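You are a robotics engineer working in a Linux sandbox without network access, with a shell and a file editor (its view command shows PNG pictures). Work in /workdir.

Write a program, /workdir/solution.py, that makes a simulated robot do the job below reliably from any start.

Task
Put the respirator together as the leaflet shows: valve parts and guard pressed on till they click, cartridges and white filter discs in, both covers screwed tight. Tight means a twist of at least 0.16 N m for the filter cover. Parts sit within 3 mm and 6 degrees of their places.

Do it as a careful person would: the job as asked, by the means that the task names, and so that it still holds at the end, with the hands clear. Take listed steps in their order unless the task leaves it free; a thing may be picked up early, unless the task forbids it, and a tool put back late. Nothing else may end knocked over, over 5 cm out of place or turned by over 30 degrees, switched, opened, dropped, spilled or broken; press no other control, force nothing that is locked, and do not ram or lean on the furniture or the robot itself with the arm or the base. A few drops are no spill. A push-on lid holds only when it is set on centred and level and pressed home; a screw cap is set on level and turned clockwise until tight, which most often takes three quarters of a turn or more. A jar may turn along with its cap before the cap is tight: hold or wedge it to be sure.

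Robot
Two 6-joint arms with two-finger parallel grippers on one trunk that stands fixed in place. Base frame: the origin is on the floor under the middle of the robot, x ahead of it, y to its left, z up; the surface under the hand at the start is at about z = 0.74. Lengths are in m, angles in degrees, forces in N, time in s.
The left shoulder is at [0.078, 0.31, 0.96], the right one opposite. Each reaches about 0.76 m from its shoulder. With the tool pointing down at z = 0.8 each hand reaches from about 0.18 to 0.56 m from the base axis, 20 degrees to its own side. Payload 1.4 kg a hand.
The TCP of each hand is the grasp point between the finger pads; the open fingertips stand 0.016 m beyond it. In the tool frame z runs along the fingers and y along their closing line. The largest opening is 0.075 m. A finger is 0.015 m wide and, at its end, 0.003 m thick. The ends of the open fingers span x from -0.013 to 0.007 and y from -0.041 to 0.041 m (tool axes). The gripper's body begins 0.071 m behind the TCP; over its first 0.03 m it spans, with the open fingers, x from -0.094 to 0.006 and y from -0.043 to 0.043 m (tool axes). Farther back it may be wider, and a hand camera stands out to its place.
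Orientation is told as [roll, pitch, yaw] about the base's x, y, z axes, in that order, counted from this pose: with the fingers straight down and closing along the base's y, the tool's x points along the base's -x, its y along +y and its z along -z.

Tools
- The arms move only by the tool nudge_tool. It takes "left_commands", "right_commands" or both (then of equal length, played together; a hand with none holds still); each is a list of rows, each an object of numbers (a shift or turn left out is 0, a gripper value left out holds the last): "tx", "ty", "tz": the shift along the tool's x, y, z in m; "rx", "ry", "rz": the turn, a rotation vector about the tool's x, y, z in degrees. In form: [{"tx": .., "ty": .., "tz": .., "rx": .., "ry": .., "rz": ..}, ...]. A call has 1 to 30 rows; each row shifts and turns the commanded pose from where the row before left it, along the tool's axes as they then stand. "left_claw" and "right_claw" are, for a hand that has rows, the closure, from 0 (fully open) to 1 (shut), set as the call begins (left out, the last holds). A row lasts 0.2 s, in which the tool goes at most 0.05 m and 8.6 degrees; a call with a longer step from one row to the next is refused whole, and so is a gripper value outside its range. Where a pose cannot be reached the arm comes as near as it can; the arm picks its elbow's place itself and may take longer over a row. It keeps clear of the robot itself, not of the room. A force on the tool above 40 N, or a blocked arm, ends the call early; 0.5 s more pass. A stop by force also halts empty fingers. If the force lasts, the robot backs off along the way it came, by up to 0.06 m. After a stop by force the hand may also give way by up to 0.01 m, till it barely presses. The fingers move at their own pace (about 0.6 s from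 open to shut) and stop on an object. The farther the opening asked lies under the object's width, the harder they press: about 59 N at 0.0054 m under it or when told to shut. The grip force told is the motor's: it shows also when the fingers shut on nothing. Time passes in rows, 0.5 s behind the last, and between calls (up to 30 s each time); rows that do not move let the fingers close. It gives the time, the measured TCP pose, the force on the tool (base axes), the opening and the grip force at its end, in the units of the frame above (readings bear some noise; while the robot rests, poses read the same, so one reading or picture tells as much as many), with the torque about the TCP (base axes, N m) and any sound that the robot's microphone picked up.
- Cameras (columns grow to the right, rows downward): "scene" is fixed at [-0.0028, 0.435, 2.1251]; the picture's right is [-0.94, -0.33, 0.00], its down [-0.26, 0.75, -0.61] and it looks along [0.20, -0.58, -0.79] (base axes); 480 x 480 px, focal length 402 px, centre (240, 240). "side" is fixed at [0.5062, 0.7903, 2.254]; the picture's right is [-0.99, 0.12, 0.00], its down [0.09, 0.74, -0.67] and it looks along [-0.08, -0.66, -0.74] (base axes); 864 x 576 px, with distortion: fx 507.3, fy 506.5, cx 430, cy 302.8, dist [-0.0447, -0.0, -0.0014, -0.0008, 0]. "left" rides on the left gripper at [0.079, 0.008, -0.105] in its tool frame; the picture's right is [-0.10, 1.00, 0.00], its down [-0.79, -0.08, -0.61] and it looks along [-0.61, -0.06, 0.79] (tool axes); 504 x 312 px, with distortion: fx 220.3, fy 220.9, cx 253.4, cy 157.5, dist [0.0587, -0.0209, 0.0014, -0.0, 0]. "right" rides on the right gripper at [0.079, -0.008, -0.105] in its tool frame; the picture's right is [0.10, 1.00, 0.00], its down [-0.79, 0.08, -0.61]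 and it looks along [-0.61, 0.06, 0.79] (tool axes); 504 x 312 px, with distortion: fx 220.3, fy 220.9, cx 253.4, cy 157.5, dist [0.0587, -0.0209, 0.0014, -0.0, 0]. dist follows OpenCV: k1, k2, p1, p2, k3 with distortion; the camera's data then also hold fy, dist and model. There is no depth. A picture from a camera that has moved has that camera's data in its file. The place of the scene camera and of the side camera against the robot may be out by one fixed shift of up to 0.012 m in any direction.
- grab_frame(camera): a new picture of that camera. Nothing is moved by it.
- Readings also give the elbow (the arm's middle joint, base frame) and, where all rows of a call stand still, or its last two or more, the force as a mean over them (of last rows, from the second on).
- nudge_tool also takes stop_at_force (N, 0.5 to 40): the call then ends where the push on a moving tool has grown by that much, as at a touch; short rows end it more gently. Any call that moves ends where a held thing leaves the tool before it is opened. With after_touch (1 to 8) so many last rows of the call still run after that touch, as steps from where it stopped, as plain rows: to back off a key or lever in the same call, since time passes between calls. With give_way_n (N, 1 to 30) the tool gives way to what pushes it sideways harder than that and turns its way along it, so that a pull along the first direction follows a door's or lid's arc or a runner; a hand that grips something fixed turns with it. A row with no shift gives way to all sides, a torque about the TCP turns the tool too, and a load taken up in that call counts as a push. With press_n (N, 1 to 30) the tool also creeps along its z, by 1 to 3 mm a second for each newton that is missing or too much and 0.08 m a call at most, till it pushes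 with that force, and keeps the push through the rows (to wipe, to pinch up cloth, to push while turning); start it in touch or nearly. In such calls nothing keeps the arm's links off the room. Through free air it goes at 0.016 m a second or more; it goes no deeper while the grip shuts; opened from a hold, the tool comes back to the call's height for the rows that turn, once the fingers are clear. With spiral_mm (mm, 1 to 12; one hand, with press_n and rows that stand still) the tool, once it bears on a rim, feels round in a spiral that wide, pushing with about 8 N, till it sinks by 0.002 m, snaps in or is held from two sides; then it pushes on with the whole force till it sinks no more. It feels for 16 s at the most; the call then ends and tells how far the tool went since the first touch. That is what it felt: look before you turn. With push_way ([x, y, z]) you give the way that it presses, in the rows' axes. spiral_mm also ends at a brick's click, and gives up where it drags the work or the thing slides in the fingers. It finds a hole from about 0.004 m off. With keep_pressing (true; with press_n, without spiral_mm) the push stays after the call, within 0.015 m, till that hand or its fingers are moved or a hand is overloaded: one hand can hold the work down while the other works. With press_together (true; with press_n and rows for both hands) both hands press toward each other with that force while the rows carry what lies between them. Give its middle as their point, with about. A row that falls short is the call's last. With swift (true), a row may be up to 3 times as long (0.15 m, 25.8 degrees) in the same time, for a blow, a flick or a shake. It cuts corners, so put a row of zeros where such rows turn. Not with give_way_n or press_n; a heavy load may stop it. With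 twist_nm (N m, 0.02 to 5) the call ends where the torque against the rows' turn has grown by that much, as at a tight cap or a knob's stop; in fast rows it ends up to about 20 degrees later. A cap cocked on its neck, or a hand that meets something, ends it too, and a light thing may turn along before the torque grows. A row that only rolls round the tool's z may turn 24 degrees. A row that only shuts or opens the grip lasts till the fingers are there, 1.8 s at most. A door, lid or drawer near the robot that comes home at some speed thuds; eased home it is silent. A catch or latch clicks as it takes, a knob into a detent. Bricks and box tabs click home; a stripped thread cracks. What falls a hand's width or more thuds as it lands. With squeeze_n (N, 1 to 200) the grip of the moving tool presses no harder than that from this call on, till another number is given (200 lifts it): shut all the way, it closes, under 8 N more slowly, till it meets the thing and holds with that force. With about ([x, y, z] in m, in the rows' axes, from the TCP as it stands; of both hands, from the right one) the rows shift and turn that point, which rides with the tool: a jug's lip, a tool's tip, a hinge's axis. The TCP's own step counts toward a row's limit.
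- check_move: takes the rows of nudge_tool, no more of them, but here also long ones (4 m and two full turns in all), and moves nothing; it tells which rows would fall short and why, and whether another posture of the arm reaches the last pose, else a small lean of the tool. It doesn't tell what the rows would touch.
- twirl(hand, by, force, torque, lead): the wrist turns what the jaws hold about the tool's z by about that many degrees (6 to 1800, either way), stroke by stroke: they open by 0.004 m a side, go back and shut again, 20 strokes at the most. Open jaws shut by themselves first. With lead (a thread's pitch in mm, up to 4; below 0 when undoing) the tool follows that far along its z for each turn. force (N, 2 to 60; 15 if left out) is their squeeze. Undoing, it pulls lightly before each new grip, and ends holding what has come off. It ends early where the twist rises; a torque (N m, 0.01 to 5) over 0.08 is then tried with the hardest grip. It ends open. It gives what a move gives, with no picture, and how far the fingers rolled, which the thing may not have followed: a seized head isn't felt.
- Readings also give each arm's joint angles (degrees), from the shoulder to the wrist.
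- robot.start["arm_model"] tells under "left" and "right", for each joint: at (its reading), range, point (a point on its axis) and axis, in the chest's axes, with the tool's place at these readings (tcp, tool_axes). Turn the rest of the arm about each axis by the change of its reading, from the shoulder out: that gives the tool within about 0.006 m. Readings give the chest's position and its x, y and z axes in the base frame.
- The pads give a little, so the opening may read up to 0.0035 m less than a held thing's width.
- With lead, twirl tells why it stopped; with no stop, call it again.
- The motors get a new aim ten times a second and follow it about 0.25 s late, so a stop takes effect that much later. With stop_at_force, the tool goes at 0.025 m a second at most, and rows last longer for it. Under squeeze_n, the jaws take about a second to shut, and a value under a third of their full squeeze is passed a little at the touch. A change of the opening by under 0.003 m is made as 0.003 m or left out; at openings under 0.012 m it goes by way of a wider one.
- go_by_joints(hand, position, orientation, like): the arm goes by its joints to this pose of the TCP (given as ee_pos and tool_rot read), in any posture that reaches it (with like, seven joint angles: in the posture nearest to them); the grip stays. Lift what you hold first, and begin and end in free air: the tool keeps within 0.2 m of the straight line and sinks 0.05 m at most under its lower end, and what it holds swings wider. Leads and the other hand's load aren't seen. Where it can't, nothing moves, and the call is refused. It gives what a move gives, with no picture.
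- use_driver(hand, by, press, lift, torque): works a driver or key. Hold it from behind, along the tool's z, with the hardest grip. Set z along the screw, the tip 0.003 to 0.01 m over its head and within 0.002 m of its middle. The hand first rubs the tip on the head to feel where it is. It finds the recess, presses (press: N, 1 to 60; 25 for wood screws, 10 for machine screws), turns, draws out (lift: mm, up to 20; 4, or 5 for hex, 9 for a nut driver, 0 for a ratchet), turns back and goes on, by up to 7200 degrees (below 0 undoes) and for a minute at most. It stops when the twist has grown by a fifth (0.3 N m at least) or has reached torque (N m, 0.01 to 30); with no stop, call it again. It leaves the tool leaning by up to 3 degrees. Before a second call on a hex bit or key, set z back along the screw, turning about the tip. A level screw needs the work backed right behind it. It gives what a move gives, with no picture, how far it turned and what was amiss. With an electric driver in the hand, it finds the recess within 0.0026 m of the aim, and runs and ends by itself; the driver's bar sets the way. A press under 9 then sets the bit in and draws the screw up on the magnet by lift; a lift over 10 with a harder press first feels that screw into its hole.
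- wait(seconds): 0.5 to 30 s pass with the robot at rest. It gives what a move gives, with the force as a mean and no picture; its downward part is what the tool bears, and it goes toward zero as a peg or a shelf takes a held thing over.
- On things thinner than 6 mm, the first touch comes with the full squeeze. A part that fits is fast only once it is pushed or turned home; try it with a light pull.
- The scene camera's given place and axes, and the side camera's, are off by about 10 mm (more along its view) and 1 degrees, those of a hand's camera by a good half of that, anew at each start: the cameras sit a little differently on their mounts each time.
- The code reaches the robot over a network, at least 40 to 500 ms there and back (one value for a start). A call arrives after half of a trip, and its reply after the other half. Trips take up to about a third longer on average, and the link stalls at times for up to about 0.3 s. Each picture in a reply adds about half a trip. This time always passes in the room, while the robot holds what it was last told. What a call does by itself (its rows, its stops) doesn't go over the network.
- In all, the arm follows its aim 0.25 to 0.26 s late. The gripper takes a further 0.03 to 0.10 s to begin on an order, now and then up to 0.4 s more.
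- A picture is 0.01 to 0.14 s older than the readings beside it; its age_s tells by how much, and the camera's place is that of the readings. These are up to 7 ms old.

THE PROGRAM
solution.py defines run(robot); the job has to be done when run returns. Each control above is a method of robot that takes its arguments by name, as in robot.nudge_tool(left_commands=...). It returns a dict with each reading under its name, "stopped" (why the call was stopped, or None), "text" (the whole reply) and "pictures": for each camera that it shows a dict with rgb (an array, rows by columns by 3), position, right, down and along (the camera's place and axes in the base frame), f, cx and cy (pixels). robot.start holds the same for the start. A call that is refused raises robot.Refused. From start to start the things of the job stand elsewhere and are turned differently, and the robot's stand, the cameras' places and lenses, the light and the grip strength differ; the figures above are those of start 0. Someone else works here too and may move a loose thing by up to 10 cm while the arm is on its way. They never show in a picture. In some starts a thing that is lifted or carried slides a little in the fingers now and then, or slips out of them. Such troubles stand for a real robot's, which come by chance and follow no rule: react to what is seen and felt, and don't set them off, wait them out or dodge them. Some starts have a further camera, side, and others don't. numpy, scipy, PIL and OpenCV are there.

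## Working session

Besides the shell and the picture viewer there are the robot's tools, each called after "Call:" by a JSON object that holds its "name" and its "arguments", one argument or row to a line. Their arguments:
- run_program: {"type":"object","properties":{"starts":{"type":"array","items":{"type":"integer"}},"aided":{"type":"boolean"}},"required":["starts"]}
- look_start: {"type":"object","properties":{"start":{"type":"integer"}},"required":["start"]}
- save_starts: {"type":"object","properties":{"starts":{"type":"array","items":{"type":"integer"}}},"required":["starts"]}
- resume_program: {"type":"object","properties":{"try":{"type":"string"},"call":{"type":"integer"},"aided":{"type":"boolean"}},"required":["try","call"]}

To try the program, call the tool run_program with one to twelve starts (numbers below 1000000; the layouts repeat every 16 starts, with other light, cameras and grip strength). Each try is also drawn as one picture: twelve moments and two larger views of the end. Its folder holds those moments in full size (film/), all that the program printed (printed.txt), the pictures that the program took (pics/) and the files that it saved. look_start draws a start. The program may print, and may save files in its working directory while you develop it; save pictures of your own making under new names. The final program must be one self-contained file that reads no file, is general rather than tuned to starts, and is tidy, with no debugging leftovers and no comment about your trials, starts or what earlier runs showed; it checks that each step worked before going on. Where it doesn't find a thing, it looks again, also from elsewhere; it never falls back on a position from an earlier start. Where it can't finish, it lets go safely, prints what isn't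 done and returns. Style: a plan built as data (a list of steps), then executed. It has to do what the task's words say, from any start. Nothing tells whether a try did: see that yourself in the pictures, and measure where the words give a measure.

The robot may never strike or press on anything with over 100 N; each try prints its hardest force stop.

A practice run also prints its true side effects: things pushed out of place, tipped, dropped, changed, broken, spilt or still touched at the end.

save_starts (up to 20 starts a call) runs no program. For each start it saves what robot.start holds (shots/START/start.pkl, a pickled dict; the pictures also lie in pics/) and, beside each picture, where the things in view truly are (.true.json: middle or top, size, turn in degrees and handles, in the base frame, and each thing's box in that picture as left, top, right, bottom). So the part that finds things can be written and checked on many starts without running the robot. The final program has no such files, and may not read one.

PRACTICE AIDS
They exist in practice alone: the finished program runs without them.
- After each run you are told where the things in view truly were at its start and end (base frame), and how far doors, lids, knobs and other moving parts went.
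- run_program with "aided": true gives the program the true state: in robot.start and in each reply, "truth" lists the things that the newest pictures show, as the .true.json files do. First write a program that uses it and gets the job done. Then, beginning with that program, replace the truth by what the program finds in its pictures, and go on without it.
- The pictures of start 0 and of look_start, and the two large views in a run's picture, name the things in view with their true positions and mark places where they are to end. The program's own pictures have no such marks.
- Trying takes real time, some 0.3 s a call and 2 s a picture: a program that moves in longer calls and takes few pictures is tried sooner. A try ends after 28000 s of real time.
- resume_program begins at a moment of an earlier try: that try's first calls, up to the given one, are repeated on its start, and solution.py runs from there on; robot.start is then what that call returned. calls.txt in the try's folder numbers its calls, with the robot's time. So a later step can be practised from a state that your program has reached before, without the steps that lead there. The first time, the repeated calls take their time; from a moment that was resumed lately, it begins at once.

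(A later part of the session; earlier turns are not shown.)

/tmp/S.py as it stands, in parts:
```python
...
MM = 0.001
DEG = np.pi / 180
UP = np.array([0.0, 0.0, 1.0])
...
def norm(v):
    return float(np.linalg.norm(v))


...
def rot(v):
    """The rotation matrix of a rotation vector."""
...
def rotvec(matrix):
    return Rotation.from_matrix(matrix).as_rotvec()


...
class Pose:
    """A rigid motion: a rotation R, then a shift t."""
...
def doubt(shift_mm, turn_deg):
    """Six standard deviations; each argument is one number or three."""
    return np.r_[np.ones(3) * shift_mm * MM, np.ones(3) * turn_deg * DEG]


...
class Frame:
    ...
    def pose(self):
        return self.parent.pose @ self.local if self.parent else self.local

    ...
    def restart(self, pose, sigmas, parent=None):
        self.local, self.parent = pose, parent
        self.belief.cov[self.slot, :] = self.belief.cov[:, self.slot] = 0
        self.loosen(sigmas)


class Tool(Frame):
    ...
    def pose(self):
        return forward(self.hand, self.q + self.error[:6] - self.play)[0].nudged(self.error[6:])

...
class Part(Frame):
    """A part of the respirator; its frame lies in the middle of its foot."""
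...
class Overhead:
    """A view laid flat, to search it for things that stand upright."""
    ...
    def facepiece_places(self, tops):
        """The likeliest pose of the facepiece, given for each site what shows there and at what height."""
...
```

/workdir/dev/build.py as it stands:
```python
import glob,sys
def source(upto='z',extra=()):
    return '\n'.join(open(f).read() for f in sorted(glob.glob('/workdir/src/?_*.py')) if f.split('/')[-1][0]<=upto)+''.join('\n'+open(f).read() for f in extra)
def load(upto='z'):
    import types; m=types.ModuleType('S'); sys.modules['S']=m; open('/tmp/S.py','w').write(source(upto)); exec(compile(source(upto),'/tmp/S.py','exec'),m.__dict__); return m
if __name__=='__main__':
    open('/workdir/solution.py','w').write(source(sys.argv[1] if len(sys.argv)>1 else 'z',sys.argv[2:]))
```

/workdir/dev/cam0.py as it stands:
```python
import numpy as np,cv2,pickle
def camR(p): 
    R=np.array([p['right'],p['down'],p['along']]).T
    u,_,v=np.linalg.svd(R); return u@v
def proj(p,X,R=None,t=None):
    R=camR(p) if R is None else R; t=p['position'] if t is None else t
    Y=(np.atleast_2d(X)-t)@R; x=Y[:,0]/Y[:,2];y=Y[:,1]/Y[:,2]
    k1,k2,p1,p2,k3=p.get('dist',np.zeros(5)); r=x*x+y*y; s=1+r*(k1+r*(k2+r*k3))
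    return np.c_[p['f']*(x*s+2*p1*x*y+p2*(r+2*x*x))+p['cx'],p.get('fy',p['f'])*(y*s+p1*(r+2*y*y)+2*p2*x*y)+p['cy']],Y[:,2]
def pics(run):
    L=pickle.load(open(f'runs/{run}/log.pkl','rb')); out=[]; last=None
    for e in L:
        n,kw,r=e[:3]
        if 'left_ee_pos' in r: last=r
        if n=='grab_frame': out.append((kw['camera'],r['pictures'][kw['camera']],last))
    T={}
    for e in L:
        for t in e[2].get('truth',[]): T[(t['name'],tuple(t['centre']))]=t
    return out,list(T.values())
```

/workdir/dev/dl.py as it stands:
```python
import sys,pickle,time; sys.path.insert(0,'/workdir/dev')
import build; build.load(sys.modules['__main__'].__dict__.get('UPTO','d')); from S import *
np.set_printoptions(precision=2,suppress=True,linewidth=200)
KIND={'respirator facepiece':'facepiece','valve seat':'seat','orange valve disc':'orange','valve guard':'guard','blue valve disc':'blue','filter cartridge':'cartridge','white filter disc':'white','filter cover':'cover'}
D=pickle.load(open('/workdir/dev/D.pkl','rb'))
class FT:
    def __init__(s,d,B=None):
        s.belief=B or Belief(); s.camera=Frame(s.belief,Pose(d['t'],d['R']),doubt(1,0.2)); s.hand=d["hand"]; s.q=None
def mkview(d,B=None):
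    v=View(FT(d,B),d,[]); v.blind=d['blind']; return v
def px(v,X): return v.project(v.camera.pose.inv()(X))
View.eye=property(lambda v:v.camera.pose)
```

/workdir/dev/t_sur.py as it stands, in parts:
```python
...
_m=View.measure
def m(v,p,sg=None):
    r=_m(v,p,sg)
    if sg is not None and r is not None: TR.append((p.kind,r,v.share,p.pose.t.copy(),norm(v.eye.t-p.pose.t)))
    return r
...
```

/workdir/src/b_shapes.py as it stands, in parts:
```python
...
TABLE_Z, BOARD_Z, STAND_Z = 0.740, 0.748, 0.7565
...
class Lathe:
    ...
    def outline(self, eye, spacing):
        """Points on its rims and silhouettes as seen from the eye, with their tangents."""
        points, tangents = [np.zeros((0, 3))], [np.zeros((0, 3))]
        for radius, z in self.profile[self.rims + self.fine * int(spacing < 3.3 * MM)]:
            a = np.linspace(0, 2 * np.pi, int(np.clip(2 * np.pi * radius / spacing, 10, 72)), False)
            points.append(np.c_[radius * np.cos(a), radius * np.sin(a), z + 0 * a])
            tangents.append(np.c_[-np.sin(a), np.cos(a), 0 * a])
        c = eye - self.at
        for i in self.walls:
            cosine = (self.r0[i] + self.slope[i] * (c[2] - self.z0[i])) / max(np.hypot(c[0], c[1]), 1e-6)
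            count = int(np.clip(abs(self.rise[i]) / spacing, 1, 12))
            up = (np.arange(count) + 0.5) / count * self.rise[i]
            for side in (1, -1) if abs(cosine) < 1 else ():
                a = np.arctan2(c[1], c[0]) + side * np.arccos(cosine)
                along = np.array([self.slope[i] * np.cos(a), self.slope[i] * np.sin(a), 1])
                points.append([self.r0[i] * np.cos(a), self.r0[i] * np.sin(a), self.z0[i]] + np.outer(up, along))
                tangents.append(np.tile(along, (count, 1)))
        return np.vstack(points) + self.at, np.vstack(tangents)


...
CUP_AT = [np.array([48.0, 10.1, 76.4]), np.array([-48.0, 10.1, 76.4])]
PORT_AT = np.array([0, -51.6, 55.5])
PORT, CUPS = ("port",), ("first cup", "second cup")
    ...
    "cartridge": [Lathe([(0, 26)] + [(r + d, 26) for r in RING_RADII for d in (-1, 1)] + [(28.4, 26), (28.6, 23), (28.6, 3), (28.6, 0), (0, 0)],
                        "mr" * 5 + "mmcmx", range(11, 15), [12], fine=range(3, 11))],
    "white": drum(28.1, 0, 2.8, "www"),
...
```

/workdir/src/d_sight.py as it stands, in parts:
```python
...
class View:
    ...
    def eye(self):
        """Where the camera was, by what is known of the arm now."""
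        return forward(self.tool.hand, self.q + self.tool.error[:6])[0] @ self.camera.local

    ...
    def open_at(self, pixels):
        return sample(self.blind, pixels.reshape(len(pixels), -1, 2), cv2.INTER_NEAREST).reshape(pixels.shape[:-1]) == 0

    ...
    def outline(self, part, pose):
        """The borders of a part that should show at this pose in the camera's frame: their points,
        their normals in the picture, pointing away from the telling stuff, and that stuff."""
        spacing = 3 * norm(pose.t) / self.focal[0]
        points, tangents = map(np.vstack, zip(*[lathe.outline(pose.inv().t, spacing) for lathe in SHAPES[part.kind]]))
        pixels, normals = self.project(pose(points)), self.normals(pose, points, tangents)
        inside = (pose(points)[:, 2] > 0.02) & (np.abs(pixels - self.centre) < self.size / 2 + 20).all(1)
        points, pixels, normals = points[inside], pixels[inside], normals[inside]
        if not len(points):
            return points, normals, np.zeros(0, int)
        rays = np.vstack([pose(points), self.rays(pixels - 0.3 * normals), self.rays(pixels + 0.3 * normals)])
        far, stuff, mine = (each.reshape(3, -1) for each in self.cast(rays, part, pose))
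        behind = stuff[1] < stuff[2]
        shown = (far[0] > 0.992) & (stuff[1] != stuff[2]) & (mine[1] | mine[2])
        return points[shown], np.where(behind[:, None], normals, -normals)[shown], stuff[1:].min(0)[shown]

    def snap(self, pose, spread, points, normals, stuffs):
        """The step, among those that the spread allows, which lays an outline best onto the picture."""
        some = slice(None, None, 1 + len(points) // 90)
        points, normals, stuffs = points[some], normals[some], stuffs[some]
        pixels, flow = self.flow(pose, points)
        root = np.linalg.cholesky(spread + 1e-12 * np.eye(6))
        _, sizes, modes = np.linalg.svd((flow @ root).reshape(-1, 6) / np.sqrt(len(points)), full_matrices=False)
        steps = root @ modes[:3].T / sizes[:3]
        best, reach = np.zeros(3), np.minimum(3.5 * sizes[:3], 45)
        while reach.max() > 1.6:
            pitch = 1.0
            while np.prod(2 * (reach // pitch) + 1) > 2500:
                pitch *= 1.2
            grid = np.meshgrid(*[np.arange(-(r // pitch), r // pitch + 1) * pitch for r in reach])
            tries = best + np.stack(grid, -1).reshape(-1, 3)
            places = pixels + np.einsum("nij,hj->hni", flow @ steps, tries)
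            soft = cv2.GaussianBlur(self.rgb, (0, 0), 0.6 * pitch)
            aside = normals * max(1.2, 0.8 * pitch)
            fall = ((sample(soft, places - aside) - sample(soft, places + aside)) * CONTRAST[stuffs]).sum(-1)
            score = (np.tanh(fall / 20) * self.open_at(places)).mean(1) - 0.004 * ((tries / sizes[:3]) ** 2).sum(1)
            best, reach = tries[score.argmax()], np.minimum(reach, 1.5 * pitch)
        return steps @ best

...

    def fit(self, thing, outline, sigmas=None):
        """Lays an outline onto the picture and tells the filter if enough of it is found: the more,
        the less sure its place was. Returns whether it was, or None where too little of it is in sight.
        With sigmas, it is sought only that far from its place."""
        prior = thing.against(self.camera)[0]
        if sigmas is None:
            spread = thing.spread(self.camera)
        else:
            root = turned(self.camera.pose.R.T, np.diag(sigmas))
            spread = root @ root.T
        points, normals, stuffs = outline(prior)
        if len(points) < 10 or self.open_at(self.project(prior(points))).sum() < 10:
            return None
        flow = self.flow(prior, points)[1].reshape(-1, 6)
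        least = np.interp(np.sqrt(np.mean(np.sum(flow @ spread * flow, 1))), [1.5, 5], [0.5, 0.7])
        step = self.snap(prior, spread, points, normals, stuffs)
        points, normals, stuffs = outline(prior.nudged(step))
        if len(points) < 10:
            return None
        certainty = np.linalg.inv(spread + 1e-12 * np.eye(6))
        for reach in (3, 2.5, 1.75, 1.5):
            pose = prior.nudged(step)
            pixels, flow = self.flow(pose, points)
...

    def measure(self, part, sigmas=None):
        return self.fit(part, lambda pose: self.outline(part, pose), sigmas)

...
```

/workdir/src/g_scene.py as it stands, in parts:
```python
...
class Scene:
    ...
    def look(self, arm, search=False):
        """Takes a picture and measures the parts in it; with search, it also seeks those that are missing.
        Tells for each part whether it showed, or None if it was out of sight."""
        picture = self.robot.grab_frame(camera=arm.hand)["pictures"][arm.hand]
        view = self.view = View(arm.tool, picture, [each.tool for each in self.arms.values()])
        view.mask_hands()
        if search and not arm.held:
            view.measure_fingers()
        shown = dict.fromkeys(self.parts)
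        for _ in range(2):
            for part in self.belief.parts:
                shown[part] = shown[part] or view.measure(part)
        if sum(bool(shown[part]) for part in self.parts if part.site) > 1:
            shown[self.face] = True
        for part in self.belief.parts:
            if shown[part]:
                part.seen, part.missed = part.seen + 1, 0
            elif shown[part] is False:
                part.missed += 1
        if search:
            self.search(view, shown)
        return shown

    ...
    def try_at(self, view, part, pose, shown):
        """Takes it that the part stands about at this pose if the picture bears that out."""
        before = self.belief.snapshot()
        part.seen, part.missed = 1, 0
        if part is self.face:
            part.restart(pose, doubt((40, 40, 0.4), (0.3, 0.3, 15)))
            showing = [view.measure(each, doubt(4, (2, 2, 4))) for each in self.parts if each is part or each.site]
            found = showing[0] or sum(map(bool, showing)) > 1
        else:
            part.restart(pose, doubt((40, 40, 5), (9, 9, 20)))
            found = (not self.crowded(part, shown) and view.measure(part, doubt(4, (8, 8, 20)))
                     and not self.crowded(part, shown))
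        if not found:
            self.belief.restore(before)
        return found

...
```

View /workdir/dev/a.png

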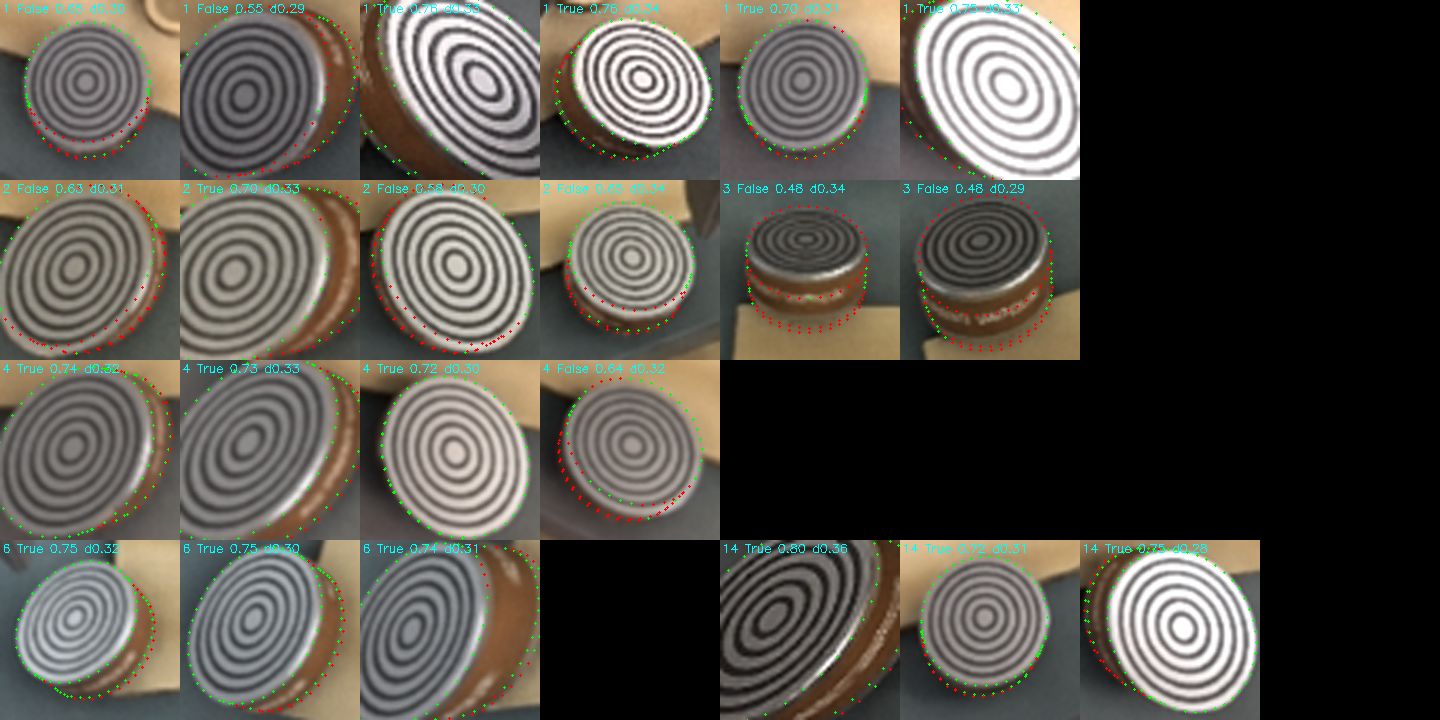

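```bash
cd /workdir; export OMP_NUM_THREADS=1; python3 - <<'E'
p='src/b_shapes.py'; s=open(p).read()
s=s.replace("""        for radius, z in self.profile[self.rims + self.fine * int(spacing < 3.3 * MM)]:""","""        near = spacing < 5 * MM * np.sqrt(abs(eye[2]) / norm(eye))
        for radius, z in self.profile[self.rims + self.fine if near else self.rims]:""")
s=s.replace("range(11, 15), [12], fine=range(3, 11))","range(11, 14), [12], fine=range(3, 11))")
open(p,'w').write(s)
p='src/d_sight.py'; s=open(p).read()
s=s.replace("spacing = 3 * norm(pose.t) / self.focal[0]","spacing = 3 * max(pose.t[2], 0.08) / self.focal[0]")
s=s.replace("""        steps = root @ modes[:3].T / sizes[:3]
        best, reach = np.zeros(3), np.minimum(3.5 * sizes[:3], 45)""","""        steps, sizes = root @ modes[:4].T / sizes[:4], sizes[:4]
        best, reach = np.zeros(4), np.minimum(3.5 * sizes, 45)""")
s=s.replace("np.stack(grid, -1).reshape(-1, 3)","np.stack(grid, -1).reshape(-1, 4)").replace("((tries / sizes[:3]) ** 2)","((tries / sizes) ** 2)")
open(p,'w').write(s)
E
python3 dev/v4.py; cat > dev/t_face.py <<'E'
UPTO='e'
from dl import *
import warnings; warnings.simplefilter('ignore')
tops={"port": ("port", PORT_AT[2] * MM)} | dict.fromkeys(CUPS, ("cup", CUP_AT[0][2] * MM))
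for s,T,V in D[int(sys.argv[1])::2]:
    t=[t for t in T if 'facep' in t['name']][0]; F=Pose([*t['centre'][:2],BOARD_Z],rot(UP*t['yaw']*DEG)); o=''
    for i in [21,20,18,15,14,12,10,9,7,4,3,1]:
        v=mkview(V[i]); u=px(v,F(np.array(CUP_AT+[PORT_AT])*MM)); vis=v.open_at(u).sum()
        P=Overhead(v).facepiece_places(tops); c='.'
        if P:
            good=norm(P[0].t-F.t)<0.016 and norm(rotvec(P[0].R.T@F.R))<16*DEG
            p=Part(v.belief,'facepiece'); p.seen=1; p.restart(P[0],doubt((40,40,.4),(.3,.3,15))); ok=v.measure(p,doubt(4,(2,2,4)))
            c=('G' if good else 'x')+('%02d'%(100*v.share) if ok is not None else '--')
        o+='%d%-4s'%(vis,c)
    print('%2d'%s,o)
E
python3 dev/t_face.py 0 > /tmp/o0 & python3 dev/t_face.py 1 > /tmp/o1; wait; cat /tmp/o0 /tmp/o1
```

```text
 0 0.   0.   1x52 0.   0x32 0.   0.   0.   3G85 3G82 2.   3G81 
 2 1.   0.   1.   0.   0.   0.   0.   0.   2G82 3G89 3G82 2x48 
 4 0.   1.   3G85 1.   0.   2x52 0.   1.   3G85 1.   1x32 3G84 
 6 1.   2x51 3G87 0.   0.   2.   2.   1.   1x37 0.   0.   0.   
 8 1.   1.   1x62 0.   0.   0.   0.   2.   2G75 1.   1.   3G76 
10 1.   0.   3G89 2.   0.   2.   0.   0.   3x74 2.   1x33 2.   
12 0.   0.   3G91 2x50 0.   1x55 0.   1.   2G94 3G90 2x52 2G94 
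14 1.   2x61 2x45 0.   0.   2x37 1.   0.   3G91 1.   0.   2.   
 1 1.   0.   1.   0.   0.   0.   1.   1.   3G84 2.   3G80 2x57 
 3 2.   3G94 3G90 0.   0.   1x49 1.   3G95 3G92 0.   0.   1.   
 5 2x49 0.   1.   0.   0.   0.   0.   1.   3G83 1.   1.   3G92 
 7 1.   0.   2.   0.   0.   0.   0.   0.   3G89 2.   2.   3G90 
 9 1.   0.   1.   0.   0.   0.   1.   2x56 3G78 0.   1.   3G79 
11 1.   0.   1.   0.   0.   0.   1.   2.   3G84 1.   1x49 3G84 
13 0.   0.   3G80 1.   1.   2.   1.   0.   2G94 1.   0x35 1.   
15 1.   0.   3x65 0.   0.   0.   0.   1.   2.   3G88 3G88 2.   
```

View /workdir/dev/a.png

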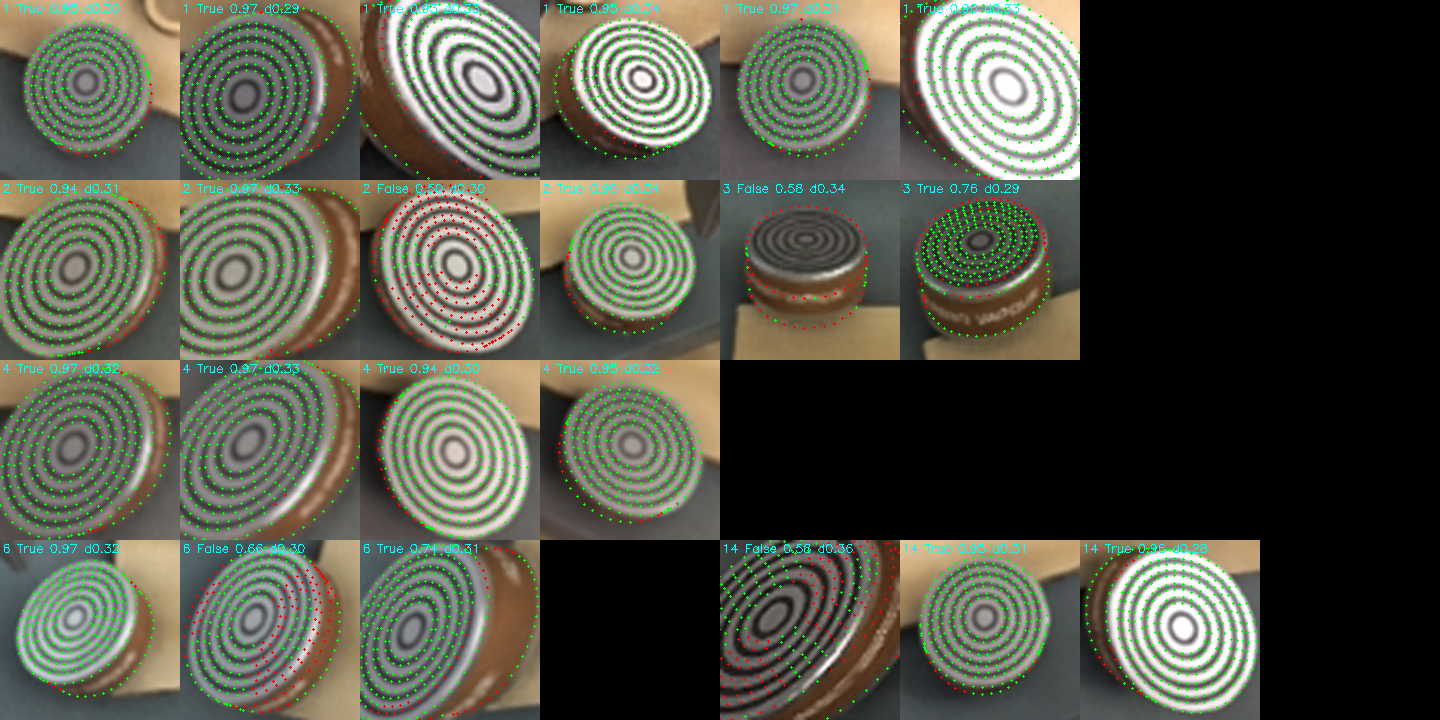

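```bash
cd /workdir; export OMP_NUM_THREADS=1; python3 - <<'E'
p='src/d_sight.py'; s=open(p).read()
s=s.replace("def fit(self, thing, outline, sigmas=None):","def fit(self, thing, outline, sigmas=None, least=None):")
s=s.replace("With sigmas, it is sought only that far from its place.","With sigmas, it is sought only that far from its place; least is the share of it that must show.")
s=s.replace("least = np.interp(np.sqrt(np.mean(np.sum(flow @ spread * flow, 1))), [1.5, 5], [0.5, 0.7])","least = least or np.interp(np.sqrt(np.mean(np.sum(flow @ spread * flow, 1))), [1.5, 5], [0.55, 0.72])")
s=s.replace("""    def measure(self, part, sigmas=None):
        return self.fit(part, lambda pose: self.outline(part, pose), sigmas)""","""    def measure(self, part, sigmas=None, least=None):
        return self.fit(part, lambda pose: self.outline(part, pose), sigmas, least)""")
open(p,'w').write(s)
p='src/g_scene.py'; s=open(p).read()
s=s.replace("view.measure(each, doubt(4, (2, 2, 4)))","view.measure(each, doubt(4, (2, 2, 4)), 0.74)")
s=s.replace("view.measure(part, doubt(4, (8, 8, 20)))","view.measure(part, doubt(4, (8, 8, 20)), 0.84)")
s=s.replace("if search and not arm.held:","if search and not arm.held and arm.tool.opening > 0.025:")
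open(p,'w').write(s)
p='dev/t_sur.py'; s=open(p).read()
s=s.replace("def m(v,p,sg=None):\n    r=_m(v,p,sg)","def m(v,p,sg=None,l=None):\n    r=_m(v,p,sg,l)")
open(p,'w').write(s)
E
(python3 dev/t_sur.py 0 >/tmp/o0 2>&1 & python3 dev/t_sur.py 1 > /tmp/o1 2>&1; wait); cat /tmp/o0 /tmp/o1 | cut -c1-260
```

```text
0 fy0.1 board [-2.5 -0.8] 0.0 leaf -23 -219 232 []
2 fy-1.1 board [-4.   1.2] -1.5 leaf -19 -232 207 []
4 fy-0.3 board [-3.4 -1. ] 0.0 leaf -19 -228 215 []
6 fy1.8 board [-2.1 -2.2] 2.0 leaf -8 -204 239 ['cartridge s0 m0 e[-294.6 -382.3 -746.3] dt-14']
8 fy-0.8 board [-3.1  1.8] -1.0 leaf -23 -237 205 []
10 fy-1.2 board [-4.1 -0.8] -2.0 leaf -15 -241 192 ['seat s3 m0 e[ 2.6  4.8 -2.7] dt2']
12 fy-1.2 board [-4.2  1.1] -1.0 leaf -8 -229 208 ['cover s3 m0 e[ 5.3  0.6 -3.4] dt0']
14 fy-0.5 board [-3.9  2.4] -1.0 leaf -16 -240 206 ['white s5 m0 e[-4.3  3.4  3.8] dt3']
1 fy1.1 board [-3.3  2.5] 1.0 leaf -21 -212 238 []
3 fy-0.8 board [-2.2  0.5] -1.0 leaf 0 -223 216 ['cartridge s0 m0 e[-560.1  141.6 -748.1] dt0 DUP']
5 fy-0.8 board [-1.1 -0.1] -0.5 leaf -11 -223 218 ['cartridge s0 m0 e[-504.6  -46.9 -748.2] dt0 DUP', 'blue s0 m0 e[-283.6 -142.9 -748.2] dt0 DUP']
7 fy-1.5 board [-1.8  1.1] -2.0 leaf -16 -233 210 []
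9 fy1.7 board [-2.9  1.8] 2.0 leaf -17 -210 241 ['cover s1 m0 e[-1.2 -1.1 -0.5] dt1', 'blue s1 m0 e[-1.  -1.4  0. ] dt0']
11 fy0.8 board [-1.3  1.6] 0.5 leaf -20 -219 229 ['cartridge s0 m0 e[-440.9  279.6 -748.2] dt0 DUP']
13 fy-0.2 board [-4.   2.2] -1.0 leaf -9 -213 222 []
15 fy0.5 board [-4.8  0.8] 1.0 leaf 0 -211 226 ['blue s2 m0 e[ 0.4  0.2 -2.1] dt-5', 'guard s1 m0 e[ 1.1  0.3 -0.4] dt0']
```

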